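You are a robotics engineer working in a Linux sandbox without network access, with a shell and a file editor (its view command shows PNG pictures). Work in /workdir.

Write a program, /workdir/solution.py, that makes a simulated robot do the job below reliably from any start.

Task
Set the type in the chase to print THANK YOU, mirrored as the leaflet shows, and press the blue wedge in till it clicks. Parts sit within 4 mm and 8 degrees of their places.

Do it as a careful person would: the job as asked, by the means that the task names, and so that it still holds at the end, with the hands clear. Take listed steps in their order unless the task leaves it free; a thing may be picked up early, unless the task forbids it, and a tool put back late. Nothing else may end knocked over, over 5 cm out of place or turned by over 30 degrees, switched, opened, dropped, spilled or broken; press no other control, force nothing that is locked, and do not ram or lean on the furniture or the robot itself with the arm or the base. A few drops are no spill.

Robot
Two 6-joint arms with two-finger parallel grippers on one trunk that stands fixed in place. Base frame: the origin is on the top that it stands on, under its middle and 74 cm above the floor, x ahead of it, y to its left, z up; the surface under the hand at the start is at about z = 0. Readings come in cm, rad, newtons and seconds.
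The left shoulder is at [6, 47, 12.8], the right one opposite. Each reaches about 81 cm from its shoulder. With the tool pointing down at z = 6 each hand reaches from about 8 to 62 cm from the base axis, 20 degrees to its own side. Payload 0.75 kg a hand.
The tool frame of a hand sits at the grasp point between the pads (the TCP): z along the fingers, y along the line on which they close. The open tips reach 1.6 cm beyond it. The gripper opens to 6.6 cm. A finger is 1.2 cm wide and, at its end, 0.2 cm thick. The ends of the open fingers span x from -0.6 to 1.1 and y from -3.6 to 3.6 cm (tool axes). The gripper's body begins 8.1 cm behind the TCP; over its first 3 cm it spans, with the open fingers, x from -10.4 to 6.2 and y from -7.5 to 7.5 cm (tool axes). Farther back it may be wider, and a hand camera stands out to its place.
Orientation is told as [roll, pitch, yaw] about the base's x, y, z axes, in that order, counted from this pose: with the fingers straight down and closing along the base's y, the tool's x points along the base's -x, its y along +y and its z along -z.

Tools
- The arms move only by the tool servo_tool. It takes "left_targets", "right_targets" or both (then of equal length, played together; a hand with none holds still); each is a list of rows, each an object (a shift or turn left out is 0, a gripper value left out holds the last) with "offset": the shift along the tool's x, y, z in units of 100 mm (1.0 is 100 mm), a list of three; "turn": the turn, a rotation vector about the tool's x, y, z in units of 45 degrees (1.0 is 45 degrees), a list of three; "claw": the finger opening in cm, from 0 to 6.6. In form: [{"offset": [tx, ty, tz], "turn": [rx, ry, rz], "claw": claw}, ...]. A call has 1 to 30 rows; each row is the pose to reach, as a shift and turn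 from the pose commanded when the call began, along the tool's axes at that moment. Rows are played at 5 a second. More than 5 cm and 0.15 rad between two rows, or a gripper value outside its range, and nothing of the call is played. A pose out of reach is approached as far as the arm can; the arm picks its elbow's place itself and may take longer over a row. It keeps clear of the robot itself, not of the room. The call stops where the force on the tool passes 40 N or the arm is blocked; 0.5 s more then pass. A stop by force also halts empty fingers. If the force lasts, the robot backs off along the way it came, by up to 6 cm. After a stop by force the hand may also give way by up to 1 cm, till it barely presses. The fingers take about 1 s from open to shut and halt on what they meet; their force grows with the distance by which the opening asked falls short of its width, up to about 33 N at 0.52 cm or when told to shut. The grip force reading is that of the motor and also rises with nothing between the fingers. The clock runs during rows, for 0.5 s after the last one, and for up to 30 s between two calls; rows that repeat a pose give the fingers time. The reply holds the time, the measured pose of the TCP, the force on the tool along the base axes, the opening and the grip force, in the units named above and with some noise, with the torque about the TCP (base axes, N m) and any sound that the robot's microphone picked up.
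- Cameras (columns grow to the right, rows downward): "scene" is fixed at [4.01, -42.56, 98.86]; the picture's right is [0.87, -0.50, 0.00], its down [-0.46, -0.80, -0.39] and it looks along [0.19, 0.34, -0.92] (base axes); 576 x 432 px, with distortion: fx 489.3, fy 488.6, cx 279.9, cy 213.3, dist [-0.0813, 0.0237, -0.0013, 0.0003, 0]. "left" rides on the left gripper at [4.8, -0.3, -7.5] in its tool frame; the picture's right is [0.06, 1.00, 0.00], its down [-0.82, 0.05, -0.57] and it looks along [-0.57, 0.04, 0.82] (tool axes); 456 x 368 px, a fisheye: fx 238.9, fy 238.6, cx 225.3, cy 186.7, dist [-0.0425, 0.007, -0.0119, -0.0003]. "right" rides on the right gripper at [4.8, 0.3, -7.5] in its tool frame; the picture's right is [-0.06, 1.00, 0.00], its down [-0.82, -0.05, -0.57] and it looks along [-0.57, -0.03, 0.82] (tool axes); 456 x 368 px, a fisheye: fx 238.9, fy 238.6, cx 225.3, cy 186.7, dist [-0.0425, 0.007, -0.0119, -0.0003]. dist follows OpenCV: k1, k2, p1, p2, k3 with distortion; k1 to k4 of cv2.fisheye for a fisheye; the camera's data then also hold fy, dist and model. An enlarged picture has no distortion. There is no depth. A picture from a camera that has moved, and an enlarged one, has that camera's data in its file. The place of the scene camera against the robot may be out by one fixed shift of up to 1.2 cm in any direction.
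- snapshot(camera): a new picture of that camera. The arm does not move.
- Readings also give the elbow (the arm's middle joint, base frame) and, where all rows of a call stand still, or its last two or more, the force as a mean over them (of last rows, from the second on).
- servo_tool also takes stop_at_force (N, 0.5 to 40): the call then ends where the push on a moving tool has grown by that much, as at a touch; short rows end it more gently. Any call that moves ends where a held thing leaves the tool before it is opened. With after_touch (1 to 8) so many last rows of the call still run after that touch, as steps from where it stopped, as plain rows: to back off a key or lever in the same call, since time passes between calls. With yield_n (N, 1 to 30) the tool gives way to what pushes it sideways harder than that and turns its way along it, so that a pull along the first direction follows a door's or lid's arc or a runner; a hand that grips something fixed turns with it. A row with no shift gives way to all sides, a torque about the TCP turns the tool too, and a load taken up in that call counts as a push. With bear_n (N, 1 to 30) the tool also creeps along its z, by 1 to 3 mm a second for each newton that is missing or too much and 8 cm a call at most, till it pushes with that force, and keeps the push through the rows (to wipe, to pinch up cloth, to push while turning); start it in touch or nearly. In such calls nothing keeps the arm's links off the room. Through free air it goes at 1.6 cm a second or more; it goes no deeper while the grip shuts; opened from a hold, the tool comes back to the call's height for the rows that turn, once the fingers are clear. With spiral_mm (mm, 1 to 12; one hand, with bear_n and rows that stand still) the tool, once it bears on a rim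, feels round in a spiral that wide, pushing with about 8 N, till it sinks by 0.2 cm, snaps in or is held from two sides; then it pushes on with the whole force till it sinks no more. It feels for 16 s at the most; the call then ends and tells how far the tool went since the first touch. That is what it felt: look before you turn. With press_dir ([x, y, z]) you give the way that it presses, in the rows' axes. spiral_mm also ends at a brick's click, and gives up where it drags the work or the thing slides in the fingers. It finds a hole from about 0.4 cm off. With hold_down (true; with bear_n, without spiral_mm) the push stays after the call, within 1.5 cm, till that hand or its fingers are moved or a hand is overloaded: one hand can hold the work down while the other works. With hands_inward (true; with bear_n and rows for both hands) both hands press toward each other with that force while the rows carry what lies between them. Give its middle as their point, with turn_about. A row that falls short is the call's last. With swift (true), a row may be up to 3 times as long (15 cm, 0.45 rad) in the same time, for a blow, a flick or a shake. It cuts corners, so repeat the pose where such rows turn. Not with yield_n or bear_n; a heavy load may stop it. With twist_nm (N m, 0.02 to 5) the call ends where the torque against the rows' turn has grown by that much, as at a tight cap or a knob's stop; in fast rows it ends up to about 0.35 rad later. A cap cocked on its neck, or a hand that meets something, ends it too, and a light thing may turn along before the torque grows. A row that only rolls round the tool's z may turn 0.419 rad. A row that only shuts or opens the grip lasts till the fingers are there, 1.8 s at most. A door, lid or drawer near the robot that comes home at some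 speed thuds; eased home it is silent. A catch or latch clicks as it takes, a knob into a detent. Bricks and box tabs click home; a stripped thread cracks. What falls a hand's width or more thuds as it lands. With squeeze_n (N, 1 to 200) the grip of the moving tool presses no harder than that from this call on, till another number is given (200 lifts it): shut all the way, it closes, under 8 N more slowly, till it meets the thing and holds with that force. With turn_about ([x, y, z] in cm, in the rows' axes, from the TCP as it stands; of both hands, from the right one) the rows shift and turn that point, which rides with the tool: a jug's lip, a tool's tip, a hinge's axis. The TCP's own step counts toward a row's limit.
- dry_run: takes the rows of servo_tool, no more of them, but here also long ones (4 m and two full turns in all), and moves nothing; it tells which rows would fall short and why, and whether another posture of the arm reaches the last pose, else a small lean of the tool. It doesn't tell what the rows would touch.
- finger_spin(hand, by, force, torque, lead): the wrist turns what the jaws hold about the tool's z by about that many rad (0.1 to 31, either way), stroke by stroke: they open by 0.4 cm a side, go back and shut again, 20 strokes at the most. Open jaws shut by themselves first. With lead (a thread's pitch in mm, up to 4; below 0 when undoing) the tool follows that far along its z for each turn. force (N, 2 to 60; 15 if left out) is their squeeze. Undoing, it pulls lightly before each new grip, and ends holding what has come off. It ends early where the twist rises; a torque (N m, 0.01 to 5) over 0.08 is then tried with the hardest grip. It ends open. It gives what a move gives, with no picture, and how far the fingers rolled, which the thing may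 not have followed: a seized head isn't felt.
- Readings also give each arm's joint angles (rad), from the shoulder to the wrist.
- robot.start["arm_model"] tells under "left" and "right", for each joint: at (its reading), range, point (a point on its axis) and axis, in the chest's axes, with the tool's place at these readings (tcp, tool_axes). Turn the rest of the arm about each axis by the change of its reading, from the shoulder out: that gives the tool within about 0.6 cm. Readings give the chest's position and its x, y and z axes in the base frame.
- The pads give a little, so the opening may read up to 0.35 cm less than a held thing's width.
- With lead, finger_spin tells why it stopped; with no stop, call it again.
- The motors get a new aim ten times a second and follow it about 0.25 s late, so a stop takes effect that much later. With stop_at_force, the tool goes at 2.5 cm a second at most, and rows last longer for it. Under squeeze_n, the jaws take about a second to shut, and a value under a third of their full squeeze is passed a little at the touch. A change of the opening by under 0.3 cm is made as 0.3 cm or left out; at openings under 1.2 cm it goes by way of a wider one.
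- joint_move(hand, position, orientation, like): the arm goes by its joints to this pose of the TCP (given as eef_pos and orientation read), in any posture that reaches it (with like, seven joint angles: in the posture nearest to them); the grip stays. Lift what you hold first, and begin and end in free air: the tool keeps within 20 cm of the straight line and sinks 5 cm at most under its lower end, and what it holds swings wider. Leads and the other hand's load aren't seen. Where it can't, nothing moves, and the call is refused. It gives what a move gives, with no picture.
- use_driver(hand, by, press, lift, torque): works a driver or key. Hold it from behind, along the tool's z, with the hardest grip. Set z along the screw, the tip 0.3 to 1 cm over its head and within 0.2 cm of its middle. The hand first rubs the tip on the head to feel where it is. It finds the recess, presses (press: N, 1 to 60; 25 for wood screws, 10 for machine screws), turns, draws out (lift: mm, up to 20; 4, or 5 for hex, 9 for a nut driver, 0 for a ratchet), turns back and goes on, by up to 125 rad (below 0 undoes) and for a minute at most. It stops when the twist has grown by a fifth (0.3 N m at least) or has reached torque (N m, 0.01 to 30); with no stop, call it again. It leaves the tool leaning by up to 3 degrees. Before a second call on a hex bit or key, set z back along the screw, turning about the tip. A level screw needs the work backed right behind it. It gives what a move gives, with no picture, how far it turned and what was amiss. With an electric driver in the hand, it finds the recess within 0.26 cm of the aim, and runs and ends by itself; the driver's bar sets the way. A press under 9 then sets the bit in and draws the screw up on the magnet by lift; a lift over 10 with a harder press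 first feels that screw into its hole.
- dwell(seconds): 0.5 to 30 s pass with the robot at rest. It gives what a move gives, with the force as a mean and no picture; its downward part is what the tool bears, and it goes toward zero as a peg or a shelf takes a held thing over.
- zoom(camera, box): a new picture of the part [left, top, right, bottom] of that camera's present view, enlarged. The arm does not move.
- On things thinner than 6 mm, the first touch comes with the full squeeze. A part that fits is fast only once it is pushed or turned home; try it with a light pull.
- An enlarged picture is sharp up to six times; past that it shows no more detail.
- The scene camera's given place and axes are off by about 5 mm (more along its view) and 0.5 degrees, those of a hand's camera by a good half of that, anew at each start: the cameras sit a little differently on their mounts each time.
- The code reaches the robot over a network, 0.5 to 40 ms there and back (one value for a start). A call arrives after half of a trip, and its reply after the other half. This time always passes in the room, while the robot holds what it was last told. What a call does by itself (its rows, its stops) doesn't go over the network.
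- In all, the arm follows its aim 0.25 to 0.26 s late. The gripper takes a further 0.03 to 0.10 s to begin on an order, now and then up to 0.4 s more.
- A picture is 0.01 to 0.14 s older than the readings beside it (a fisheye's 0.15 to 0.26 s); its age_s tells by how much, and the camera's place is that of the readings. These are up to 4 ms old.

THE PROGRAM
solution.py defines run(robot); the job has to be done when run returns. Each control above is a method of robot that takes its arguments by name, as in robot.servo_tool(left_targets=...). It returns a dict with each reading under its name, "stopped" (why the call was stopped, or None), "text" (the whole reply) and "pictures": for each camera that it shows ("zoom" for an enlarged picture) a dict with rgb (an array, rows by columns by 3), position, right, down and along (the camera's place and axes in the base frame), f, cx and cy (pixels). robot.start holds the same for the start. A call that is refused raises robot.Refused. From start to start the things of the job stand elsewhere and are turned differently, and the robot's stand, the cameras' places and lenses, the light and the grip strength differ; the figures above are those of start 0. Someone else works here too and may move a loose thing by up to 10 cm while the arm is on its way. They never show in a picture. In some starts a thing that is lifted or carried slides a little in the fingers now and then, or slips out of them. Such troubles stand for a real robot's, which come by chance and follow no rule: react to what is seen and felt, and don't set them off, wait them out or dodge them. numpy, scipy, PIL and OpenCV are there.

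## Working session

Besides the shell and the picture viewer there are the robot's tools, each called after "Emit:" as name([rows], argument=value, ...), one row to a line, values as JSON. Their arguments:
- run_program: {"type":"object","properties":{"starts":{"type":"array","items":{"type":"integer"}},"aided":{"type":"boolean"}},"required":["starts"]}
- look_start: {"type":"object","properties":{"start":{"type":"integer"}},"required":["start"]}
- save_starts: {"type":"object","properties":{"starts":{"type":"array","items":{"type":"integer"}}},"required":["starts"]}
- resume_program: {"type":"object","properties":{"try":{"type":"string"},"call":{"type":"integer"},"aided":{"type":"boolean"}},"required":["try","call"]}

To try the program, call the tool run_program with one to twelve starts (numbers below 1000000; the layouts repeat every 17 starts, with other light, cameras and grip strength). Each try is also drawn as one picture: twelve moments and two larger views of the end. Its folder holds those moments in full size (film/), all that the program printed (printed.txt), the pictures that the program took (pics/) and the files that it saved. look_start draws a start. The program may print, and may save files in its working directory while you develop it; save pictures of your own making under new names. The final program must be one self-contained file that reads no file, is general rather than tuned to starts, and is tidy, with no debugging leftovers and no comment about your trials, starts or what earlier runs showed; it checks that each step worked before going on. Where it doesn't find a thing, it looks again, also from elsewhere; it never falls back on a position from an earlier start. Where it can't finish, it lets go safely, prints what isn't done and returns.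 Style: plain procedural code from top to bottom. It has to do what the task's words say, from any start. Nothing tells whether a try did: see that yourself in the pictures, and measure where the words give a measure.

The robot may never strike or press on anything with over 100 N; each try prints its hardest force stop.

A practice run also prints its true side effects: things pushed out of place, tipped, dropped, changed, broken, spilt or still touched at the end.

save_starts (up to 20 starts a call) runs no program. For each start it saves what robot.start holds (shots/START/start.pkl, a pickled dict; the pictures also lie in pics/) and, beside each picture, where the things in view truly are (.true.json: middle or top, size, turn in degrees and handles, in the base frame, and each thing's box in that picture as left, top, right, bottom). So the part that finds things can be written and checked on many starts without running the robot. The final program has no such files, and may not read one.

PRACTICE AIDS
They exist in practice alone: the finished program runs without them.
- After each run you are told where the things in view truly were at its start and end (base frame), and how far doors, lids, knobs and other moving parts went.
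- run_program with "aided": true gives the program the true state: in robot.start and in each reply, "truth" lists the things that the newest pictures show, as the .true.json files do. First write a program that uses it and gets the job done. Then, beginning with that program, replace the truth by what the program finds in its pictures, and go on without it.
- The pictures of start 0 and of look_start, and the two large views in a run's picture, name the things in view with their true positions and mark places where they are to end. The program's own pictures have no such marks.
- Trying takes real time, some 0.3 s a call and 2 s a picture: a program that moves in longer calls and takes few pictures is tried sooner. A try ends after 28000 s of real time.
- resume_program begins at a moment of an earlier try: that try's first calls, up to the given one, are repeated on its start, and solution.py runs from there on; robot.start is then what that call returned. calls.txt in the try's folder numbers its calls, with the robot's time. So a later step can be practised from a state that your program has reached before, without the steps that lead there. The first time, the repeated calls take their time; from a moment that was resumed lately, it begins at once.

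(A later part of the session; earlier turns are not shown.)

```bash
cd /workdir && sed -n 900,1400p solution.py
```

```text
    return weaker * spread(inside * likeness(shades, TINTS["wood"])) / (spread(inside) + 0.05)


def peaks(image, least, apart):
    """The image's highest points, as rows and columns, each standing apart from those before it."""
    image, found = image.copy(), []
    while image.max() > least and len(found) < 40:
        row, column = np.unravel_index(image.argmax(), image.shape)
        found.append((row, column))
        cv2.circle(image, (int(column), int(row)), int(apart / PITCH), 0, -1)
    return found


def ground(job, points):
    """The height of the table, the mat, the chase or the set type under these points."""
    frames, halves = solids_of([job.mat] + [thing for thing in job.things if thing.seated or thing.kind == "chase"])
    local = points @ frames[:, :3, :3].transpose(0, 2, 1) + frames[:, None, :3, 3]
    over = (np.abs(local[..., :2]) < halves[:, None, :2] - 0.15).all(axis=2)
    return (over * (points[:, 2] - local[..., 2] + halves[:, None, 2])).max(axis=0)


def at_rest(job, kind, place, share=1):
    """The pose raised or lowered till the thing touches what is under it, or under that share of it."""
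    points = apply(place, SKINS[kind])
    probes = share * points + (1 - share) * points.mean(axis=0)
    return shift(z=(ground(job, probes) - points[:, 2]).max()) @ place


def resting(job, kind, place):
    """The poses at which a thing may rest about there: on top of what is round it, or sunk into a gap."""
    high, low = at_rest(job, kind, place), at_rest(job, kind, place, 0.1)
    return [high, low] if high[2, 3] - low[2, 3] > 0.5 else [high]


def levelled(kind, place):
    """The pose turned about the thing's middle till its uppermost face is level."""
    axis = np.abs(place[2, :3]).argmax()
    up = place[:3, axis] * np.sign(place[2, axis])
    return turn(np.cross(up, Z) / np.sinc(np.arccos(min(1, up[2])) / np.pi), middle(make_thing(kind, place))) @ place


def refine(job, thing, pics, others):
    """Match a thing again, taking it to lie flat on its ground where it nearly does."""
    flat = at_rest(job, thing.kind, levelled(thing.kind, thing.pose))
    free = match(thing.kind, thing.pose, pics, [0.05] * 3 + [0.1] * 3, others)
    if np.abs(free.pose[2, :3]).max() > np.cos(0.2):
        firm = match(thing.kind, flat, pics, [1e-4, 1e-4, 0.05, 0.2, 0.2, 0.02], others)
        if firm.score > free.score - 0.07:
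            return firm
    return free


def views_of(pics, point, count):
    """The pictures that show a point best, from different sides."""
    ring = point + 1.5 * np.array([X, -X, Y, -Y])
    pics = [pic for pic in pics if sample(pic.valid, project(pic, np.vstack([point, ring]))).sum() >= 4]
    sights = [(pic.pose[:3, 3] - point) / norm(pic.pose[:3, 3] - point) for pic in pics]
    merits = np.array([pic.f * sight[2] / norm(pic.pose[:3, 3] - point) for pic, sight in zip(pics, sights)])
    chosen = []
    for _ in range(min(count, len(pics))):
        chosen.append(merits.argmax())
        merits = merits * np.minimum(1, norm(sights - sights[chosen[-1]], axis=1) / 0.6 + 0.2)
        merits[chosen] = -1
    return [pics[i] for i in chosen]


def attitudes():
    """The ways in which a block can lie with its letter in sight."""
    steps = np.arange(24) * np.pi / 12
    result = [rot(Z * yaw) for yaw in steps]
    result += [rot(rot(Z * side) @ X * 0.42) @ rot(Z * yaw) for side in steps[::6] for yaw in steps]
    return result + [rot(Z * yaw) @ rot(X * np.pi / 2) @ rot(Z * roll) for yaw in steps for roll in steps[::6]]


ATTITUDES = attitudes()


def letters_near(job, spot, pic):
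    """Blocks that one picture suggests near a point, the likeliest first."""
    eye = pic.pose[:3, 3]
    plane = lattice((0, 0), (2.65, 3.05), 0.2, 0)
    found = []
    for rotation in ATTITUDES:
        hub = spot + 1.1 * rotation[:, 2]
        if rotation[:, 2] @ (eye - hub) / norm(eye - hub) < (0.25 if rotation[2, 2] < 0.5 else 0.55):
            continue
        shades, valid = from_above(pic, hub + plane @ rotation.T)
        sight = (eye - hub) @ rotation
        for kinds in ([kind for kind in KINDS if kind != "heart"], ["heart"]):
            stencils = np.stack([ink_at(kind, PATCH.reshape(-1, 3), 0.12, sight) for kind in kinds], axis=1)
            marks = inkiness(kinds[0], shades)
            marks[~valid] = np.median(marks)
            windows = np.lib.stride_tricks.sliding_window_view(marks, PATCH.shape[:2])
            fits = correlation(windows.reshape(-1, len(stencils)), stencils)
            window, kind = np.unravel_index(fits.argmax(), fits.shape)
            offset = (np.array(np.unravel_index(window, windows.shape[:2])) - np.array(windows.shape[:2]) // 2) * 0.2
            found.append((fits.max(), kinds[kind], pose(rotation, hub + rotation[:, :2] @ offset)))
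    things = []
    for score, kind, face in sorted(found, key=lambda item: -item[0])[:5]:
        sight = face[:3, 3] - eye
        place = face @ shift(z=-(SHOULDER + FACE) / 2)
        for rest in resting(job, kind, place):
            things.append(make_thing(kind, shift(*sight * (rest[2, 3] - place[2, 3]) / sight[2]) @ place, score))
    return things


def best_of(kind, places, pics, span, others):
    """The pose among these that fits the pictures best, the poses differing in their place only."""
    seen = sightings(kind, places[len(places) // 2], pics, others)
    scores = rate(kind, places, seen, span)[0]
    return make_thing(kind, places[scores.argmax()], scores.max())


def shifted(place, half, pitch):
    """Copies of a pose all over a level square round it."""
    places = np.tile(place, ((2 * int(half / pitch) + 1) ** 2, 1, 1))
    places[:, :3, 3] += lattice((0, 0), (half, half), pitch, 0).reshape(-1, 3)
    return places


def alike(one, other, distance, angle):
    change = difference(one.pose @ shift(z=1), other.pose @ shift(z=1))
    return one.kind == other.kind and norm(change[3:]) < distance and norm(change[:3]) < angle


def overlap(thing, others):
    """Whether a thing's core lies inside one of the other parts."""
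    parts = [other for other in others if other.kind != "chase"]
    core = (apply(thing.pose, SKINS[thing.kind]) + middle(thing)) / 2
    return bool(parts) and gaps(core, solids_of(parts)).min() < 0


def pick_best(job, guesses, pics, others, count, spread):
    """Match the likeliest of these guesses and return the one that fits best, if it convinces."""
    chosen, fitted = [], []
    for guess in sorted(guesses, key=lambda thing: -thing.score):
        if len(chosen) == count or (chosen and guess.score < chosen[0].score - 0.25):
            break
        if not overlap(guess, others) and not any(alike(guess, other, 0.7, 0.55) for other in chosen):
            chosen.append(guess)
            fitted.append(match(guess.kind, guess.pose, pics, spread, others))
    best = max(fitted, key=lambda thing: thing.score, default=None)
    return refine(job, best, pics, others) if best and convincing(best) and not overlap(best, others) else None


def borne_out(thing, ink=0.25):
    """Whether the pictures agree with a matched thing."""
    return thing.edge > 0.42 and thing.paint > 0.45 and (thing.facing < 0.25 or thing.ink > ink)


def convincing(thing):
    """Whether they also show what it is."""
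    if thing.kind in KINDS:
        return thing.edge > 0.47 and thing.paint > 0.55 and thing.facing > 0.25 and thing.ink > 0.64
    return thing.edge > 0.48 and thing.paint > (0.8 if thing.kind == "blank" else 0.55)


def lettered_near(job, spot, pics, others):
    guesses = [thing for pic in pics for thing in letters_near(job, spot, pic) if thing.score > 0.55]
    for thing in guesses:
        thing.score += 0.4 * judge(thing.kind, thing.pose, pics, others).score
    return pick_best(job, guesses, pics, others, 4, [0.12] * 3 + [0.2] * 3)


def block_near(job, spot, pics, others):
    """The block near a point: with its letter if that shows, else as a blank. None if there is none."""
    spot = np.r_[spot[:2], ground(job, spot[None])[0] + 1.15]
    pics = views_of(pics, spot, 4)
    thing = lettered_near(job, spot, pics, others)
    if thing or not pics:
        return thing
    guesses = []
    for yaw, roll in product(np.arange(12) * np.pi / 12, (0, np.pi / 2)):
        place = pose(rot(Z * yaw) @ rot(X * np.pi / 2) @ rot(Z * roll), spot) @ shift(z=-SHOULDER / 2)
        for rest in resting(job, "blank", place):
            guesses.append(best_of("blank", shifted(rest, 1.25, 0.4), pics[:3], 0.2, others))
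    thing = pick_best(job, [guess for guess in guesses if guess.score > 0.4], pics, others, 3, [0.12] * 3 + [0.25] * 3)
    return thing and (lettered_near(job, middle(thing), pics, others) or thing)


def stick_near(job, kind, spot, yaw, pics, others):
    """The bar or the wedge, lying about there and that way, or None."""
    spot = np.r_[spot[:2], 1.6]
    pics = views_of(pics, spot, 4)
    fitted = []
    for roll in (0,) if kind == "bar" else (0, 1.1, 1.7, -1.1, -1.7):
        guesses = []
        for turned, pitch in ((0, 0), (-0.07, 0), (0.07, 0), (0, -0.13), (0, 0.13)):
            place = pose(rot(Z * (yaw + turned)) @ rot(Y * pitch) @ rot(X * roll), spot) @ shift(z=-0.8)
            for rest in resting(job, kind, place):
                guesses.append(best_of(kind, shifted(rest, 1.25, 0.3), pics, 0.2, others))
        fitted.append(pick_best(job, guesses, pics, others, 3 if kind == "bar" else 1, [0.06] * 3 + [0.25] * 3))
    return max(filter(None, fitted), key=lambda thing: thing.score, default=None)


def stick_spots(kind, pics, points, mask):
    """Places and directions of long patches of the bar's or the wedge's colour."""
    colour = mosaic(pics, points, lambda shades, valid: likeness(shades, TINTS[kind]) ** 2) * mask.astype("f4")
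    yaws = np.arange(24) * np.pi / 24
    offsets = lattice((0, 0), (7, 7), PITCH, 0)
    fits = []
    for yaw in yaws:
        along, across = np.abs(offsets @ rot(Z * yaw)).transpose(2, 0, 1)[:2]
        core, halo = (along < 5.7) & (across < 0.7), (along < 7) & (across < 2.4)
        fits.append(cv2.filter2D(colour, -1, 1.5 * core / core.sum() - halo / halo.sum()))
    fits = np.array(fits)
    return [(points[peak], yaws[fits[:, peak[0], peak[1]].argmax()]) for peak in peaks(fits.max(axis=0), 0.12, 8)[:2]]


def before_leaflet(job, points):
    local = apply(inv(job.leaflet.pose), points * (1, 1, 0))
    return (local[..., 1] < 0) | (np.abs(local[..., 0]) - np.maximum(0, local[..., 1] - 2) > LEAFLET_WIDTH / 2 + 0.5)


def around(thing, points, margin):
    """Which of these level points lie over a thing or, if it is a block, within a margin of it."""
    level = points.reshape(-1, 3) * (1, 1, 0) + Z * middle(thing)[2]
    return gaps(level, solids_of([thing])).reshape(points.shape[:2]) < (margin if thing.kind in WIDTH else 0.6)


def find_leaflet(job, pics):
    """Place the leaflet by the line along which its white foot meets the table."""
    edge = job.mat.pose[:2, 3] + (MAT_SIZE[0] / 2, 0)
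    points = lattice(edge + (5, 0), (5, 16), PITCH, 0.2)
    step = cv2.Sobel(cv2.GaussianBlur(mosaic(pics, points, whiteness), (0, 0), 2), -1, 0, 1)
    across = points[0, :, 1] - edge[1]
    columns = np.arange(len(across))
    _, foot, slope = max((sample(step, np.c_[columns, (foot + slope * across) / PITCH]).sum(), foot, slope)
                         for foot, slope in product(np.arange(1, 9, PITCH), np.arange(-0.15, 0.15, 0.01)))
    place = shift(edge[0] + foot, edge[1]) @ turn(-Z * (np.pi / 2 + slope))
    white = mosaic(pics, apply(place, lattice((0, 0.6), (34, 0.3), PITCH, 0.2)), whiteness).mean(axis=1)
    along = np.convolve(white - 0.4, np.ones(int(LEAFLET_WIDTH / PITCH)), "same").argmax() - len(white) // 2
    job.leaflet.pose = place @ shift(along * PITCH) @ turn(-X * LEAFLET_LEAN)


def find_chase(job, pics):
    """The chase, found by its red tab and its walls."""
    points = lattice(job.mat.pose[:2, 3], MAT_SIZE / 2, PITCH, MAT_TOP + 1.5)
    red = mosaic(pics, points, lambda shades, valid: likeness(shades, TINTS["chase"]))
    red = cv2.GaussianBlur(red, (0, 0), 0.8 / PITCH)
    guesses = []
    for peak, yaw in product(peaks(red, 0.15, 4)[:6], np.arange(4) * np.pi / 2):
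        place = shift(*points[peak][:2], MAT_TOP + FLOOR) @ turn(Z * yaw) @ shift(y=-SOLIDS["chase"][1][0][1])
        guesses.append(best_of("chase", shifted(place, 1, 0.33), views_of(pics, place[:3, 3], 4), 0.2, []))
    if not guesses:
        return None
    best = max(guesses, key=lambda thing: thing.score)
    best = match("chase", best.pose, views_of(pics, best.pose[:3, 3], 5), [1e-4, 1e-4, 0.04, 0.3, 0.3, 0.02])
    return best if best.edge > 0.5 else None


def find_parts(job, pics, centre, half, margin=1.5):
    """Add to the job's things the parts that these pictures show round a centre."""
    points = lattice(centre, half, PITCH, 1.8)
    for kind in ("wedge", "bar"):
        if all(thing.kind != kind for thing in job.things):
            spots = stick_spots(kind, pics, points, before_leaflet(job, points))
            found = [stick_near(job, kind, spot, yaw, pics, job.things) for spot, yaw in spots]
            job.things += sorted(filter(None, found), key=lambda thing: -thing.score)[:1]
    points = lattice(centre, half, PITCH, 2.3)
    promise = mosaic(pics, points, blockiness) * before_leaflet(job, points)
    for thing in others_than(job, job.chase):
        promise[around(thing, points, margin)] = 0
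    for _ in range(45):
        smooth = cv2.GaussianBlur(promise, (0, 0), 0.9 / PITCH)
        if smooth.max() < 0.04:
            break
        spot = points[np.unravel_index(smooth.argmax(), smooth.shape)]
        promise[norm(points - spot, axis=2) < 1.7] = 0
        thing = block_near(job, spot, pics, job.things)
        if thing and before_leaflet(job, middle(thing)):
            job.things.append(thing)
            promise[around(thing, points, margin)] = 0


# ---------------------------------------------------------------- the first look round

def mat_fit(pics, centre, doubt, pitch):
    """The place near centre, in steps of pitch, at which the mat's outline fits the green best."""
    points = lattice(centre, MAT_SIZE / 2 + doubt, 0.5, MAT_TOP)
    votes = np.zeros(points.shape[:2], "f4")
    for pic in pics:
        shades, valid = from_above(pic, points)
        votes += valid * (is_green(shades) - 1.0 * (tint(shades)[..., 0] > 0.07))
    outline = np.ones((2 * MAT_SIZE + 1).astype(int), "f4")
    fits = cv2.matchTemplate(np.clip(votes, -1, 1), outline, cv2.TM_CCORR)[::int(2 * pitch), ::int(2 * pitch)]
    return centre - doubt + pitch * np.array(np.unravel_index(fits.argmax(), fits.shape))


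def scene_picture(job):
    height, width = job.robot.start["pictures"]["scene"]["rgb"].shape[:2]
    raw = job.robot.zoom(camera="scene", box=[0, 0, width, height])["pictures"]["zoom"]
    pic = make_picture(raw, camera_pose(raw))
    shades, valid = from_above(pic, lattice((32, 0), (18, 45), 0.5, MAT_TOP))
    recast(pic, cast_of(shades[valid], 0.12))
    return pic


def place_mat(job, centre):
    """Put the mat there, and the leaflet as near behind it as it can stand until it has been seen."""
    job.mat.pose = shift(*centre)
    job.leaflet.pose = job.mat.pose @ shift(MAT_SIZE[0] / 2 + 2) @ turn(-Z * np.pi / 2) @ turn(-X * LEAFLET_LEAN)


def find_mat(job):
    """The mat's rough place, from the scene camera with the arms in two different places."""
    pics = [scene_picture(job)]
    for arm in job.arms:
        park(job, arm)
    pics.append(scene_picture(job))
    place_mat(job, mat_fit(pics, np.array([32.0, 0.0]), np.array([22, 40]), 0.5))
    job.fixtures += [job.mat, job.leaflet]


def learn_arm(job, arm):
    """Look at the mat from many sides and work out the arm's errors and its camera's colour cast."""
    centre, side = job.mat.pose[:2, 3], np.sign(arm.points[1, 1])
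    end = centre[1] + side * (MAT_SIZE[1] / 2 - 7)
    inner = side * min(side * end - 4, max(side * centre[1], abs(arm.points[1, 1]) - 46))
    pics = []
    for i in range(20):
        if i >= 9 and len(arm.fixes) >= 8:
            break
        target = np.array([centre[0] + 5 * np.cos(2.1 * i) - 1, inner + (end - inner) * (i % 9) / 8, MAT_TOP])
        slant = (0.1, 0.6, 0.35)[i % 3] * np.array([np.cos(2.4 * i), np.sin(2.4 * i)])
        pics.append(look(job, target, (22, 25, 27)[i % 3], slant, arms=[arm], spin=1.1 * i - 2))
    pics = [pic for pic in pics if pic]
    if len(arm.fixes) < 5:
        raise Trouble("the %s camera does not make out the mat" % arm.name)
    calibrate(arm, whole=True)
    greens = np.vstack([tint(pic.shades)[is_green(pic.shades)] + pic.cast for pic in pics])
    arm.cast = np.median(greens, axis=0) - MAT_TINT
    for pic in pics:
        recast(pic, arm.cast)
        pic.pose = tool_pose(arm, pic.q) @ lens(arm)
    seen = mat_fit(pics, centre, np.array([8, 8]), GRID)
    if not any(other.calibrated for other in job.arms):
        place_mat(job, seen - arm.errors[15:])
    offset = job.mat.pose[:2, 3] - seen
    arm.errors[15:] += offset
    arm.fixes = [(q, shift(*offset) @ place) for q, place in arm.fixes]
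    for pic in pics:
        pic.pose = shift(*offset) @ pic.pose
    arm.calibrated = True
    return pics


def survey(job, slant=(0, 0)):
    """Pictures from above of the mat and the table round it."""
    pics = []
    for arm in job.arms:
        if not arm.calibrated:
            pics += learn_arm(job, arm)
        spots = lattice(job.mat.pose[:2, 3], (15, 33), 1, 2)[1::14, 1::16]
        spots[:, 1::2] = spots[::-1, 1::2]
        spots = spots.transpose(1, 0, 2).reshape(-1, 3)
        side = np.sign(arm.points[1, 1])
        for spot in spots[::int(side)]:
            if (spot[1] > 0) == (side > 0):
                pics.append(look(job, spot, 23, slant, arms=[arm], spin=np.pi * (spot[0] > job.mat.pose[0, 3] + 5)))
    return [pic for pic in pics if pic]


def first_look(job):
    """Find the mat, the leaflet, the chase, the parts and the free places on the mat."""
    find_mat(job)
    pics = survey(job)
    find_leaflet(job, pics)
    job.chase = find_chase(job, pics)
    if job.chase is None:
        pics += survey(job, (0.3, 0.2))
        job.chase = find_chase(job, pics)
    if job.chase is None:
        raise Trouble("the chase is not to be seen")
    job.things.append(job.chase)
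    job.setter = min(job.arms, key=lambda arm: norm(arm.points[1, :2] - job.chase.pose[:2, 3]))
    find_parts(job, pics, job.mat.pose[:2, 3], FIELD)
    points = lattice(job.mat.pose[:2, 3], MAT_SIZE / 2 + 1, 0.5, MAT_TOP)
    green = cv2.blur(mosaic(pics, points, lambda shades, valid: is_green(shades)), (2, 2))
    job.taken = points[(green < 0.45) | (ground(job, points.reshape(-1, 3)).reshape(green.shape) < 0.1)]


# ---------------------------------------------------------------- keeping track of the parts

FIELD = (26, 44)                           # how far from the mat's middle parts are looked for


def loose(job, *kinds):
    return [thing for thing in job.things if thing.kind in kinds and not thing.seated]


def size_of(thing):
    """The radius that a close picture of a part has to take in."""
    return 3.8 if thing.kind in WIDTH else 7.5


def lose(job, thing, spot):
    """Strike a part off the list, to be searched for round a point."""
    job.things = others_than(job, thing)
    job.clues.append(spot)


def look_round(job, centre):
    """Pictures from above of all that lies round a point."""
    sides = [rot(Z * yaw)[:2, 0] for yaw in job.random.uniform(0, 2) + np.arange(4) * np.pi / 2]
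    return list(filter(None, [look(job, np.r_[centre + 7 * side, 2], 22, -0.2 * side) for side in sides]))


def search(job):
    """Look for lost parts where they were last known, or with no such clue all over."""
    if job.clues:
        centre, half = job.clues.pop()[:2], (13, 13)
        pics = look_round(job, centre)
    else:
        centre, half = job.mat.pose[:2, 3], FIELD
        pics = survey(job, job.random.uniform(-0.3, 0.3, 2))
    for thing in loose(job, *WIDTH, "bar", "wedge"):
        views = views_of(pics, middle(thing), 3)
        if len(views) > 1 and (np.abs(middle(thing)[:2] - centre) < half).all():
            if not borne_out(match(thing.kind, thing.pose, views, [0.02] * 3 + [0.15] * 3, others_than(job, thing))):
                job.things = others_than(job, thing)
    find_parts(job, pics, centre, half, margin=0.7)


def track_chase(job, pics):
    """Correct the chase's pose, and that of the set parts with it. If it has gone, find it again."""
    others = others_than(job, job.chase)
    guess = best_of("chase", shifted(job.chase.pose, 1.25, 0.2), pics, 0.12, others)
    chase = match("chase", guess.pose, pics, [1e-4, 1e-4, 0.015, 0.1, 0.1, 0.005], others)
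    if chase.edge < 0.52:
        chase = find_chase(job, look_round(job, job.chase.pose[:2, 3]))
    if chase is None:
        raise Trouble("the chase is not to be seen")
    for slot in job.slots:
        if slot.thing:
            slot.thing.pose = chase.pose @ inv(job.chase.pose) @ slot.thing.pose
    job.chase.pose = chase.pose


def inspect(job, thing):
    """Look at a part closely, from more sides till its letter shows, and correct its kind and pose."""
    spot, others = middle(thing), others_than(job, thing)
    if thing.kind in WIDTH and abs(thing.pose[2, 2]) < 0.7:
        face = thing.pose[:2, 2] / norm(thing.pose[:2, 2])
        beside = face[::-1] * (1, -1)
        slants = [-0.8 * face, 0.8 * face if thing.kind == "blank" else 0.4 * beside, 0.8 * beside, -0.8 * beside]
    else:
        diagonal = 0.2 * thing.pose[:2, 0] + 0.3 * np.cross(Z, thing.pose[:3, 0])[:2]
        slants = [diagonal, -diagonal] + [0.8 * side for side in np.array([(1, 0), (0, 1), (-1, 0), (0, -1)])]
    pics, found = [], None
    for count, slant in enumerate(slants, 1):
        pics += filter(None, [look(job, spot, 11 + size_of(thing), slant, size_of(thing))])
        if len(pics) < 2 and count < len(slants):
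            continue
        if thing.kind in WIDTH:
            found = block_near(job, spot, pics, others)
        else:
            found = stick_near(job, thing.kind, spot, np.arctan2(thing.pose[1, 0], thing.pose[0, 0]), pics, others)
        found = found or pick_best(job, [thing], pics, others, 1, [0.06] * 3 + [0.2] * 3)
        if found is None or found.kind not in WIDTH or found.ink > 0.75:
            break
    if found is None:
        lose(job, thing, spot)
        return False
    thing.kind, thing.pose, thing.ink = found.kind, found.pose, found.ink
    return True


def certainty(thing):
    """How far a block's reading is to be trusted: below 0.75 unless it was seen well and stands face up."""
    return thing.ink - (lean(thing.pose) > 0.8)


def locate(job, kind, near):
    """A loose part of this kind, just seen from close by; or else a block to be turned over and read again."""
    searches, seen = 0, []
    for _ in range(30):
        blocks = sorted(loose(job, *WIDTH) if kind in KINDS else [], key=certainty)
        known = sorted(loose(job, kind), key=lambda thing: 20 * lean(thing.pose) + norm(middle(thing) - near))
        doubted = [thing for thing in blocks
                   if certainty(thing) < 0.75 + searches and all(thing is not other for other in seen)]
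        if known or (doubted and not job.clues):
            thing = (known or doubted)[0]
            seen.append(thing)
            if inspect(job, thing) and thing.kind == kind:
                return thing
        elif blocks and certainty(blocks[0]) <= 0 and not job.clues:
            return blocks[0]
        elif searches < 2:
            searches += not job.clues
            search(job)
        else:
            break
    return None


# ---------------------------------------------------------------- choosing grips and places

SLACK = 1.2                                # how much wider than a part the fingers open for it
STANDOFF = 5.0
TILT = 0.8                                 # the most that the hand leans to take or leave a part
```

```bash
cd /workdir && sed -n 1400,1941p solution.py
```

```text
TILT = 0.8                                 # the most that the hand leans to take or leave a part


def make_grip(tips, closing, approach, width, cost=0):
    """A grip in a part's frame: where the fingertips are, the line they close on and the way they point."""
    tool = pose(np.c_[np.cross(closing, approach), closing, approach], tips) @ shift(-PAD, 0, -TIP)
    return SimpleNamespace(tool=tool, width=width, cost=cost)


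def setting_grips(job, kind):
    """Grips from straight above that keep the fingers over the chase's walls, or at need over the bar."""
    height, closing, width = {"bar": (0.75, Y, 1.6), "wedge": (2.3, X, 4.4)}.get(kind, (SHOULDER - 0.74, Y, LENGTH))
    heights = [(height, 0), (1.67, 2)] if kind in WIDTH and job.daring else [(height, 0)]
    return [make_grip(height * Z, side * closing, -Z, width, cost) for height, cost in heights for side in (1, -1)]


def handling_grips(job, thing):
    """Deep grips from all sides, to move a part or stand it up, and at need shallow ones."""
    if thing.kind == "wedge":
        holds = [(2.0 * Z, 0.05, X, 4.4), (1.6 * Z, 0.2, Z, 3.2)]
    elif thing.kind == "bar":
        holds = [(0.8 * Z, 0.2, Y, 1.6)]
    else:
        holds = [(1.1 * Z, depth, axis, width) for depth in ((0.4, -0.57) if job.daring else (0.4,))
                 for axis, width in ((X, WIDTH[thing.kind]), (Y, LENGTH), (Z, FACE))]
    grips = []
    for (centre, depth, axis, width), side, angle in product(holds, (1, -1), (0, -0.3, 0.3, -0.55, 0.55, -0.79, 0.79)):
        down = -thing.pose[2, :3]
        if abs(down @ axis) < 0.6:
            down = down - (down @ axis) * axis
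            approach = rot(axis * angle) @ down / norm(down)
            grips.append(make_grip(centre + depth * approach, side * axis, approach, width, 2 * (depth < 0)))
    return grips


def hand_room(tool, opening, solids):
    """The room to spare round the open hand at this pose and on its way there."""
    ends = np.vstack(fingers(opening))
    return min(min(room(ends, tool @ shift(z=-back), solids) - 0.12, room(HAND, tool @ shift(z=-back), solids) - 0.6)
               for back in (0, 2.5))


def reach(arm, tool):
    """The postures for a pose of the tool and for standing back from it, or None."""
    q = posture(arm, tool)
    back = None if q is None else posture(arm, tool @ shift(z=-STANDOFF), q)
    return None if back is None else (q, back)


def takes(job, thing, place, grips, arms, cants=(0,)):
    """The ways to take a part that lies at place. A canted hand rolls the part straight as it shuts."""
    solids = solids_of(job.fixtures + others_than(job, thing) + [make_thing(thing.kind, place)])
    for grip, arm in product(grips, arms):
        for cant in cants:
            pinch = grip.tool @ turn(X * cant, TIP * Z)
            tilt = np.arccos(min(1, -(place @ pinch)[2, 2]))
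            postures = tilt < TILT + 0.1 and reach(arm, place @ pinch)
            if not postures:
                break
            space = hand_room(place @ pinch, grip.width + SLACK, solids)
            if space > -job.daring:
                cost = grip.cost + 0.5 * tilt + 3 * abs(cant) - 3 * min(space, 0.4) + 0.3 * (arm is not job.setter)
                cost += 0.05 * effort(arm, postures[1]) + job.random.uniform(0, job.daring)
                yield SimpleNamespace(arm=arm, grip=grip, pinch=pinch, q=postures[0], back=postures[1], cost=cost)
                break


def setting_takes(job, thing, place):
    """The ways in which the setting arm can take a part so as to set it in the chase."""
    slot = next((slot for slot in job.slots if slot.kind == thing.kind and not slot.thing), job.slots[0])
    solids, grips = solids_of(job.fixtures), []
    for grip in setting_grips(job, thing.kind):
        tool = job.chase.pose @ slot.pose @ grip.tool
        if reach(job.setter, tool) and room(HAND, tool, solids) > 1:
            grips.append(grip)
    return takes(job, thing, place, grips, [job.setter])


def stage_of(kind, up):
    """0 for a part that stands with this axis up, 1 if it lies on its side, 2 if on its face."""
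    return 0 if kind == "bar" else int(1 - np.round(up[2] * 0.75))


def rests(thing, grip):
    """The axes with which a part held so can be left upward, each with the lean of the hand that it takes."""
    ups = (Z,) if thing.kind == "bar" else (Z, Y, -Y) if thing.kind == "wedge" else (Z, X, -X, Y, -Y, -Z)
    topple = 0.35 if thing.kind in WIDTH else 0.1
    for up in ups:
        tilt = np.arccos(np.clip(-grip.tool[:3, 2] @ up, -1, 1))
        if abs(grip.tool[:3, 1] @ up) < 0.1 and tilt < TILT + topple:
            yield up, tilt, topple


def gets_on(job, thing, place, up):
    """Whether a part left at place can be set from there or turned further toward upright."""
    if thing.kind == "blank":
        return True
    stage = stage_of(thing.kind, up)
    if stage == 0:
        return any(setting_takes(job, thing, place))
    grips = [grip for grip in handling_grips(job, make_thing(thing.kind, place))
             if any(stage_of(thing.kind, axis) < stage for axis, _, _ in rests(thing, grip))]
    return any(takes(job, thing, place, grips, [job.setter]))


def free_spots(job, arm, thing):
    """Points on the mat within easy reach of this arm and the setting one, the roomiest first."""
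    points = lattice(job.mat.pose[:2, 3], MAT_SIZE / 2 - 2, 1, MAT_TOP + 1).reshape(-1, 3)
    space = gaps(points, obstacles(job, thing, job.mat))
    bare = cKDTree(job.taken[:, :2]).query(points[:, :2])[0]
    away, stretch = [norm(points[:, :2] - one.points[1, :2], axis=1) for one in (job.setter, arm)]
    merit = np.minimum(space, 7) + np.minimum(bare, 3) - 0.04 * norm(points - middle(thing), axis=1)
    merit -= 0.1 * np.abs(away - 38) + 0.25 * np.maximum(np.maximum(away, stretch) - 52, 0)
    merit += job.random.uniform(0, 10 * job.daring, len(points))
    spots = []
    for i in np.argsort(-merit):
        if space[i] > 2.8 and bare[i] > 2 and away[i] < 58 and all(norm(points[i] - spot) > 2.5 for spot in spots):
            spots.append(points[i])
    return spots


def puts(job, arm, thing, grip, up, spots):
    """Poses at which an arm can leave a part with this axis up, each with the postures for it."""
    solids, loose_solids = obstacles(job, thing), obstacles(job, thing, job.mat)
    taken = cKDTree(job.taken[:, :2])
    tilt, topple = next((tilt, topple) for axis, tilt, topple in rests(thing, grip) if axis @ up > 0.9)
    level = pose(rot(np.cross(up, Z) * np.pi / 2) if up[2] == 0 else rot(X * np.pi * (up[2] < 0)))
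    level = level @ shift(*-SOLIDS[thing.kind][0][0])
    righting = np.cross(level[:3, :3] @ grip.tool[:3, 2], -Z) / max(np.sin(tilt), 1e-6)
    for spot, yaw in product(spots, np.arange(12) * np.pi / 6):
        if norm(spot[:2] - arm.points[1, :2]) > 60 + 20 * np.sin(tilt):
            continue
        final = at_rest(job, thing.kind, shift(*spot) @ turn(Z * yaw) @ level)
        body = apply(final, SKINS[thing.kind])
        if taken.query(body[:, :2])[0].min() < 0.6 or gaps(body, loose_solids).min() < 1.2:
            continue
        for left in sorted({max(0, tilt - TILT), min(topple, max(0, tilt - 0.5))}):
            place = at_rest(job, thing.kind, shift(*spot) @ turn(Z * yaw) @ turn(righting * left) @ level)
            postures = reach(arm, place @ grip.tool)
            if postures and hand_room(place @ grip.tool, grip.width + SLACK, solids) > 0:
                if gets_on(job, thing, final, up):
                    yield SimpleNamespace(place=place, final=final, q=postures[0])
                break


def moves(job, thing):
    """Ways to bring a part nearer to being set: a take, and the axis that is to point up after it."""
    now = stage_of(thing.kind, thing.pose[2, :3])
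    options = []
    for take in takes(job, thing, thing.pose, handling_grips(job, thing), job.arms, (0, 0.17, -0.17)):
        for up, tilt, _ in rests(thing, take.grip):
            stage = stage_of(thing.kind, up)
            if thing.kind == "blank":
                stage = int((up @ thing.pose[2, :3] > 0.7) == thing.staged)
            if stage <= now or thing.kind == "blank":
                options.append((stage, take.cost + 0.5 * tilt + 2 * max(0, tilt - TILT), take, up))
    spots = {arm.name: free_spots(job, arm, thing) for arm in job.arms}
    for stage in range(3):
        cheapest = sorted((option for option in options if option[0] == stage), key=lambda option: option[1])[:10]
        for _, _, take, up in cheapest:
            if any(puts(job, take.arm, thing, take.grip, up, spots[take.arm.name])):
                yield take, up


# ---------------------------------------------------------------- taking and leaving parts

GUARD = 30                                 # newtons at which a move toward something ends


def holding(arm):
    """Whether the fingers stand as far apart as the part that they should hold is wide."""
    if arm.held is None:
        return False
    return abs(arm.opening - arm.hold.width + 0.1) < (0.9 if arm.held.kind == "blank" else 0.45)


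def rise(job, arm, height=4.0):
    """Lift the hand straight up, or as nearly so as the arm reaches."""
    tool = tool_pose(arm)
    inward = arm.points[1] - tool[:3, 3]
    for draw in (0, 0.03, 0.1):
        goal = shift(*inward[:2] * draw, height) @ tool
        if posture(arm, goal, arm.q, spare=0.2) is not None:
            return glide(job, arm, goal, step=0.8)
    return False


def pick(job, thing, take):
    """Take a part and lift it. False, with nothing touched, if the arm cannot get there."""
    arm, grip = take.arm, take.grip
    if not travel(job, arm, take.back, beyond=[take.q]):
        return False
    pic = take_picture(job, arm, window_on(arm, middle(thing), size_of(thing)))
    seen = match(thing.kind, thing.pose, [pic], [0.005, 0.005, 0.02, 0.15, 0.15, 0.02], others_than(job, thing))
    if not borne_out(seen):
        lose(job, thing, middle(thing))
        raise Trouble("the part has been moved")
    thing.pose = seen.pose
    goal = thing.pose @ take.pinch
    glide(job, arm, goal @ shift(z=-3), hold=2, claw=grip.width + SLACK + 0.7 * (thing.kind == "blank"))
    if glide(job, arm, goal, step=0.5, hold=1, stop_at_force=GUARD) and 0.25 < miss_of(arm, goal) < 0.8:
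        glide(job, arm, goal @ shift(z=-1.5), step=0.5)
        glide(job, arm, goal, step=0.5, hold=1, stop_at_force=GUARD)
    if miss_of(arm, goal) > 0.5:
        raise Trouble("the fingers met something on their way to the part")
    miss = difference(inv(tool_pose(arm)) @ thing.pose, inv(take.pinch))
    set_claw(job, arm, 0, rows=4)
    arm.held, arm.hold, arm.grip = thing, grip, nudge(inv(grip.tool), miss * (0, 1, 0, 1, 0, 1))
    if not (holding(arm) and rise(job, arm) and holding(arm)):
        raise Trouble("the part is not in the fingers")
    return True


def release(job, arm, slack):
    """Open the fingers a little, draw back and open them fully."""
    thing, tool = arm.held, tool_pose(arm)
    thing.pose, arm.held = tool @ arm.grip, None
    set_claw(job, arm, min(OPEN, arm.opening + 0.1 + slack))
    if posture(arm, tool @ shift(z=-STANDOFF), arm.q, spare=0.2) is None:
        rise(job, arm)
    else:
        glide(job, arm, tool @ shift(z=-STANDOFF), step=0.8)
    set_claw(job, arm, OPEN, rows=2)


def put_down(job, arm, up):
    """Leave the held part on a free place of the mat with this axis up. False if there is none to be had."""
    thing, tried = arm.held, 0
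    for put in puts(job, arm, thing, arm.hold, up, free_spots(job, arm, thing)):
        goal = shift(z=0.08) @ put.place @ inv(arm.grip)
        above = posture(arm, shift(z=4) @ goal, put.q)
        if above is not None and travel(job, arm, above, beyond=[put.q]):
            lowered = holding(arm) and glide(job, arm, goal, step=0.6, hold=1, stop_at_force=GUARD)
            if not lowered or tool_pose(arm)[2, 3] > goal[2, 3] + 0.8:
                job.taken = np.vstack([job.taken, put.final[:3, 3]])
                raise Trouble("the part cannot be put down there")
            release(job, arm, SLACK)
            thing.pose, thing.staged = put.final, True
            return True
        tried += 1
        if tried > 12:
            break
    return False


def move(job, thing):
    """Bring a part to the setting arm, standing it up if that can be done in one go."""
    for count, (take, up) in enumerate(moves(job, thing)):
        if pick(job, thing, take):
            if put_down(job, take.arm, up):
                return
            break
        if count > 8:
            break
    raise Trouble("no way to move the %s" % thing.kind)


def recover(job):
    """After trouble: hands empty and raised, and a part that got away marked for a search."""
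    for arm in job.arms:
        if arm.held and not holding(arm):
            lose(job, arm.held, tool_pose(arm)[:3, 3])
            arm.held = None
            set_claw(job, arm, min(OPEN, arm.hold.width + 0.7))
        if tool_pose(arm)[2, 3] < 7:
            rise(job, arm, 9 - tool_pose(arm)[2, 3])
        if arm.held:
            ups = sorted(rests(arm.held, arm.hold), key=lambda rest: rest[1])
            if not any(put_down(job, arm, up) for up, _, _ in ups):
                place = at_rest(job, arm.held.kind, tool_pose(arm) @ arm.grip)
                glide(job, arm, shift(z=0.3) @ place @ inv(arm.grip), step=0.5, stop_at_force=15)
                release(job, arm, SLACK)
        if arm.opening < OPEN - 0.3:
            set_claw(job, arm, OPEN)


# ---------------------------------------------------------------- setting the type

ROWS = (("T", "H", "A", "N", "K"), ("bar",), ("heart", "Y", "O", "U", "heart"), ("wedge",))
HOVER = 3.5                                # a part's foot over the chase's floor before it goes in


def make_slots():
    """The parts' places in the chase, packed toward its far right corner, in the leaflet's order."""
    slots, top = [], POCKET[1] / 2
    for row, kinds in enumerate(ROWS):
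        right = POCKET[0] / 2
        for kind in kinds:
            width, depth = 2 * SOLIDS[kind][0][1][:2]
            place = shift(right - width / 2, top - depth / 2)
            slots.append(SimpleNamespace(index=len(slots), kind=kind, row=row, pose=place, thing=None))
            right -= width
        top -= depth
    return slots


def leeway(job, slot):
    """The gaps between a slot and what is set or the walls: to its right, to its left and beyond it."""
    half = SOLIDS[slot.kind][0][1]
    x, y = slot.pose[:2, 3]
    right, left, beyond = POCKET[0] / 2 - x, POCKET[0] / 2 + x, POCKET[1] / 2 - y
    for other in job.slots:
        if other.thing:
            points = apply(inv(job.chase.pose @ slot.pose) @ other.thing.pose, SKINS[other.kind])
            if other.row < slot.row:
                beyond = points[np.abs(points[:, 0]) < half[0] + 0.6, 1].min(initial=beyond)
            elif other.row == slot.row and other.pose[0, 3] > x:
                right = min(right, points[:, 0].min())
            elif other.row == slot.row:
                left = min(left, -points[:, 0].max())
    return right - half[0], left - half[0], beyond - half[1]


def route(job, arm, slot, attempt):
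    """The held part's way into its slot, as poses relative to the slot: on the way down, and then along the floor.

    The bar and the wedge dip their right end in first; the wedge sweeps the row tight before that.
    A block comes down clear of its neighbours, is pushed up to them and is eased off again.
    """
    right, left, beyond = leeway(job, slot)
    push = 0.2 + 0.08 * attempt
    if slot.kind not in WIDTH:
        tilt = turn(Y * 0.09)
        if slot.kind == "bar":
            y = min(beyond, 0) - 0.95
            down = [shift(-0.5, y, HOVER + 0.5) @ tilt]
        else:
            y, clear = -0.17, min(beyond, 0) - 0.35
            down = [shift(-0.5, clear, HOVER), shift(-0.5, clear, 1.55), shift(-0.5, 0.1, 1.55), shift(-0.5, y, 1.55)]
        return down + [shift(-0.5, y, 1.05) @ tilt, shift(push, y, 1.05) @ tilt,
                       shift(push - 0.08, y, 0.55), shift(-0.03, y, 0.12)], []
    tips = apply(inv(arm.grip), np.vstack(fingers(arm.opening)))[:, 2].min()
    low = max(0.1, (WALL + 0.2 if slot.row == 0 else 1.92) - tips)
    if low > 1:
        raise Trouble("the block sits too deep in the fingers")
    x, y = min(right, 0) - 0.35, min(beyond, 0) - 0.35
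    y = max(y, (y + 0.35 - POCKET[1] / 2 + LENGTH / 2 - slot.pose[1, 3]) / 2)
    eased = shift(0.08, -0.06, max(0.08, low - 0.15 - 0.06 * slot.row))
    if x + left > 0.3:
        return [shift(x, y, HOVER), shift(x, y, low)], [shift(x, 0.12, low), shift(push, -0.03, low), eased]
    level = WALL + 0.25 + 0.12 * (0, 1, -1)[attempt]
    down = [shift(x, y, HOVER), shift(x, y, level), shift(push, y, level), shift(push / 2, y, low)]
    return down, [shift(0.05, 0.1, low), eased]


def check_grip(job, arm):
    """See how the part sits in the fingers now."""
    thing = arm.held
    if not holding(arm):
        raise Trouble("the %s has left the fingers" % thing.kind)
    spots = [1.5 * Z] if thing.kind in WIDTH else [Z - 3.5 * X, Z + 3.5 * X]
    pics = [take_picture(job, arm, window_on(arm, apply(tool_pose(arm) @ arm.grip, spot), 3.6)) for spot in spots]
    pics = [SimpleNamespace(**dict(vars(pic), pose=lens(arm))) for pic in pics]
    kept = match(thing.kind, arm.grip, pics, [0.005, 0.01, 0.005, 0.06, 0.03, 0.04])
    slid = match(thing.kind, arm.grip, pics, [0.01, 0.12, 0.01, 0.35, 0.04, 0.3])
    seen = kept if kept.score > slid.score - 0.04 else slid
    if not borne_out(seen) or lean(pose(DOWN) @ seen.pose) > 0.25:
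        raise Trouble("the %s has slid in the fingers" % thing.kind)
    arm.grip = seen.pose


def lead_in(job, arm, slot, places, **options):
    """Move the held part through poses relative to its slot. Returns where it has got to."""
    origin = job.chase.pose @ slot.pose
    glide(job, arm, *[origin @ place @ inv(arm.grip) for place in places], step=0.3, hold=2, learn=False, **options)
    if not holding(arm):
        raise Trouble("the %s has left the fingers" % slot.kind)
    now = inv(origin) @ tool_pose(arm) @ arm.grip
    return now[:3, 3]


def press_home(job, arm, slot):
    """Press the wedge down harder and harder till it clicks, and ease off."""
    for depth in np.arange(0.3, 2.4, 0.25):
        if job.locked or arm.force[2] > 34:
            break
        lead_in(job, arm, slot, [shift(-0.08, -0.12, -depth)])
    lead_in(job, arm, slot, [shift(-0.08, -0.12, -0.08)])


def insert(job, arm, slot):
    """Lower the held part into its slot, feeling its way along its neighbours, and leave it there."""
    thing, job.locked, job.touched = arm.held, False, True
    origin = job.chase.pose @ slot.pose
    start = origin @ route(job, arm, slot, 0)[0][0] @ inv(arm.grip)
    above = posture(arm, start)
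    if above is None or not travel(job, arm, above):
        raise Trouble("the %s arm cannot get over the chase" % arm.name)
    for attempt in range(3):
        check_grip(job, arm)
        down, along = route(job, arm, slot, attempt)
        settle(job, arm, origin @ down[0] @ inv(arm.grip), within=0.15, tries=2)
        now = lead_in(job, arm, slot, down[1:], stop_at_force=GUARD)
        if now[2] < down[-1][2, 3] + (0.35 if arm.force[2] > 10 else 0.65):
            break
        lead_in(job, arm, slot, [shift(*now[:2], HOVER), down[0]])
    else:
        raise Trouble("the %s does not go into its place" % thing.kind)
    for place in along:
        lead_in(job, arm, slot, [place])
    if thing.kind == "wedge":
        press_home(job, arm, slot)
    release(job, arm, 0.7)
    if thing.kind == "wedge" and not job.locked:
        raise Trouble("the wedge has not clicked in")
    thing.seated, slot.thing = True, thing


def about_right(job, slot, place):
    """Whether a part at this pose stands on the chase's floor in about its place."""
    off = inv(job.chase.pose @ slot.pose) @ place
    limits = (0.9, 1.9 if slot.kind == "bar" else 0.65, 0.3)
    return (np.abs(off[:3, 3]) < limits).all() and lean(off) < 0.15 and abs(wrap(heading(off), np.pi)) < 0.2


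def in_slot(job, slot, pics):
    """Whether a slot's part sits flat in about its place. If so, its pose is corrected."""
    kind, origin, others = slot.kind, job.chase.pose @ slot.pose, others_than(job, slot.thing)
    y = (inv(origin) @ slot.thing.pose)[1, 3] / 2
    guesses = [best_of(kind, shifted(origin @ shift(y=y) @ turn(Z * yaw), 0.8 + abs(y), 0.15), pics, 0.1, others)
               for yaw in (-0.07, 0, 0.07)]
    guess = max(guesses, key=lambda thing: thing.score)
    flat = match(kind, guess.pose, pics, [1e-4, 1e-4, 0.03, 0.1, 0.1, 0.02], others)
    free = match(kind, flat.pose, pics, [0.06] * 3 + [0.15] * 3, others)
    raised = (apply(free.pose, SKINS[kind]) - apply(flat.pose, SKINS[kind]))[:, 2].max()
    perched = free.score > flat.score + 0.1 and raised > 0.45
    if perched or not about_right(job, slot, flat.pose) or not borne_out(flat, 0.5):
        return False
    slot.thing.pose = flat.pose
    return True


def review(job):
    """Look into the chase. A part out of its slot counts as loose again, and so do those that shut it in."""
    doubted = [slot for slot in job.slots if slot.thing]
    for slants in (((0.3, 0.2), (-0.15, -0.25)), ((-0.2, 0.25), (0.25, -0.25))):
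        pics = [look(job, apply(job.chase.pose, 2 * Z), 18, slant, 8.5, [job.setter]) for slant in slants]
        pics = [pic for pic in pics if pic]
        track_chase(job, pics)
        doubted = [slot for slot in doubted if not in_slot(job, slot, pics)]
        if not doubted:
            break
    for slot, other in product(job.slots, doubted):
        if slot.thing and slot.index >= other.index and (slot.row == other.row or slot.kind == "wedge"):
            slot.thing.seated, slot.thing = False, None
    job.touched = False


def strays(job):
    """The loose parts that lie in or on the chase, the wedge first."""
    inward = inv(job.chase.pose)
    return [thing for thing in loose(job, "wedge") + loose(job, "bar", *WIDTH)
            if (np.abs(apply(inward @ thing.pose, SKINS[thing.kind])[:, :2]) < POCKET / 2 + 0.3).all(axis=1).any()]


def advance(job, slot):
    """One step toward filling a slot: clear the chase, bring the part to where it can be set from, or set it.

    False if the part is not to be found.
    """
    thing = locate(job, slot.kind, (job.chase.pose @ slot.pose)[:3, 3])
    if thing is None:
        return False
    job.touched = bool(strays(job))
    blocking = [other for other in strays(job) if other is not thing]
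    options = list(setting_takes(job, thing, thing.pose)) if thing.kind == slot.kind else []
    there = thing.kind == slot.kind and about_right(job, slot, thing.pose) and (job.locked or thing.kind != "wedge")
    if there and not job.daring:
        thing.seated, slot.thing = True, thing
    elif blocking:
        if inspect(job, blocking[0]):
            move(job, blocking[0])
    elif any(pick(job, thing, take) for take in sorted(options, key=lambda take: take.cost)):
        insert(job, job.setter, slot)
    else:
        move(job, thing)
    return True


# ---------------------------------------------------------------- the job

def start_job(robot):
    job = SimpleNamespace(
        robot=robot, arms=[make_arm(robot.start, name) for name in ("left", "right")], slots=make_slots(),
        mat=make_thing("mat", shift()), leaflet=make_thing("leaflet", shift()), things=[], clues=[],
        locked=False, daring=0.0, touched=False, random=np.random.default_rng(0))
    job.fixtures = [make_thing("trunk", shift())] + [make_thing("stand", shift(*arm.points[0, :2])) for arm in job.arms]
    for arm in job.arms:
        anchor(job, arm)
    return job


def try_recover(job):
    for _ in range(3):
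        try:
            return recover(job)
        except Exception as trouble:
            print("while recovering:", trouble)


def set_type(job):
    """Fill the slots in their order, looking into the chase whenever it may have been touched.

    The more steps and troubles a slot takes, the less room is asked for round the fingers.
    """
    strain = [0] * len(job.slots)
    while job.touched or not all(slot.thing for slot in job.slots):
        slot = next((slot for slot in job.slots if not slot.thing), job.slots[-1])
        job.daring = 0.05 * np.clip(strain[slot.index] - 3, 0, 8)
        if strain[slot.index] >= 28:
            raise Trouble("the %s cannot be set" % slot.kind)
        try:
            if job.touched:
                review(job)
                continue
            strain[slot.index] += 1
            if not advance(job, slot):
                print("the %s is not to be found" % slot.kind)
                return
        except Exception as trouble:
            print("setting the %s: %s" % (slot.kind, trouble))
            strain[slot.index] += 1
            job.touched = True
            try_recover(job)


def run(robot):
    job = start_job(robot)
    try:
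        first_look(job)
        set_type(job)
    except Exception as trouble:
        print("stopping:", trouble)
        try_recover(job)
    for arm in job.arms:
        try:
            park(job, arm)
        except Exception as trouble:
            print(trouble)
    missing = [slot.kind for slot in job.slots if not slot.thing]
    print("not set: " + ", ".join(missing) if missing else "THANK YOU is set and the wedge has clicked in")
```

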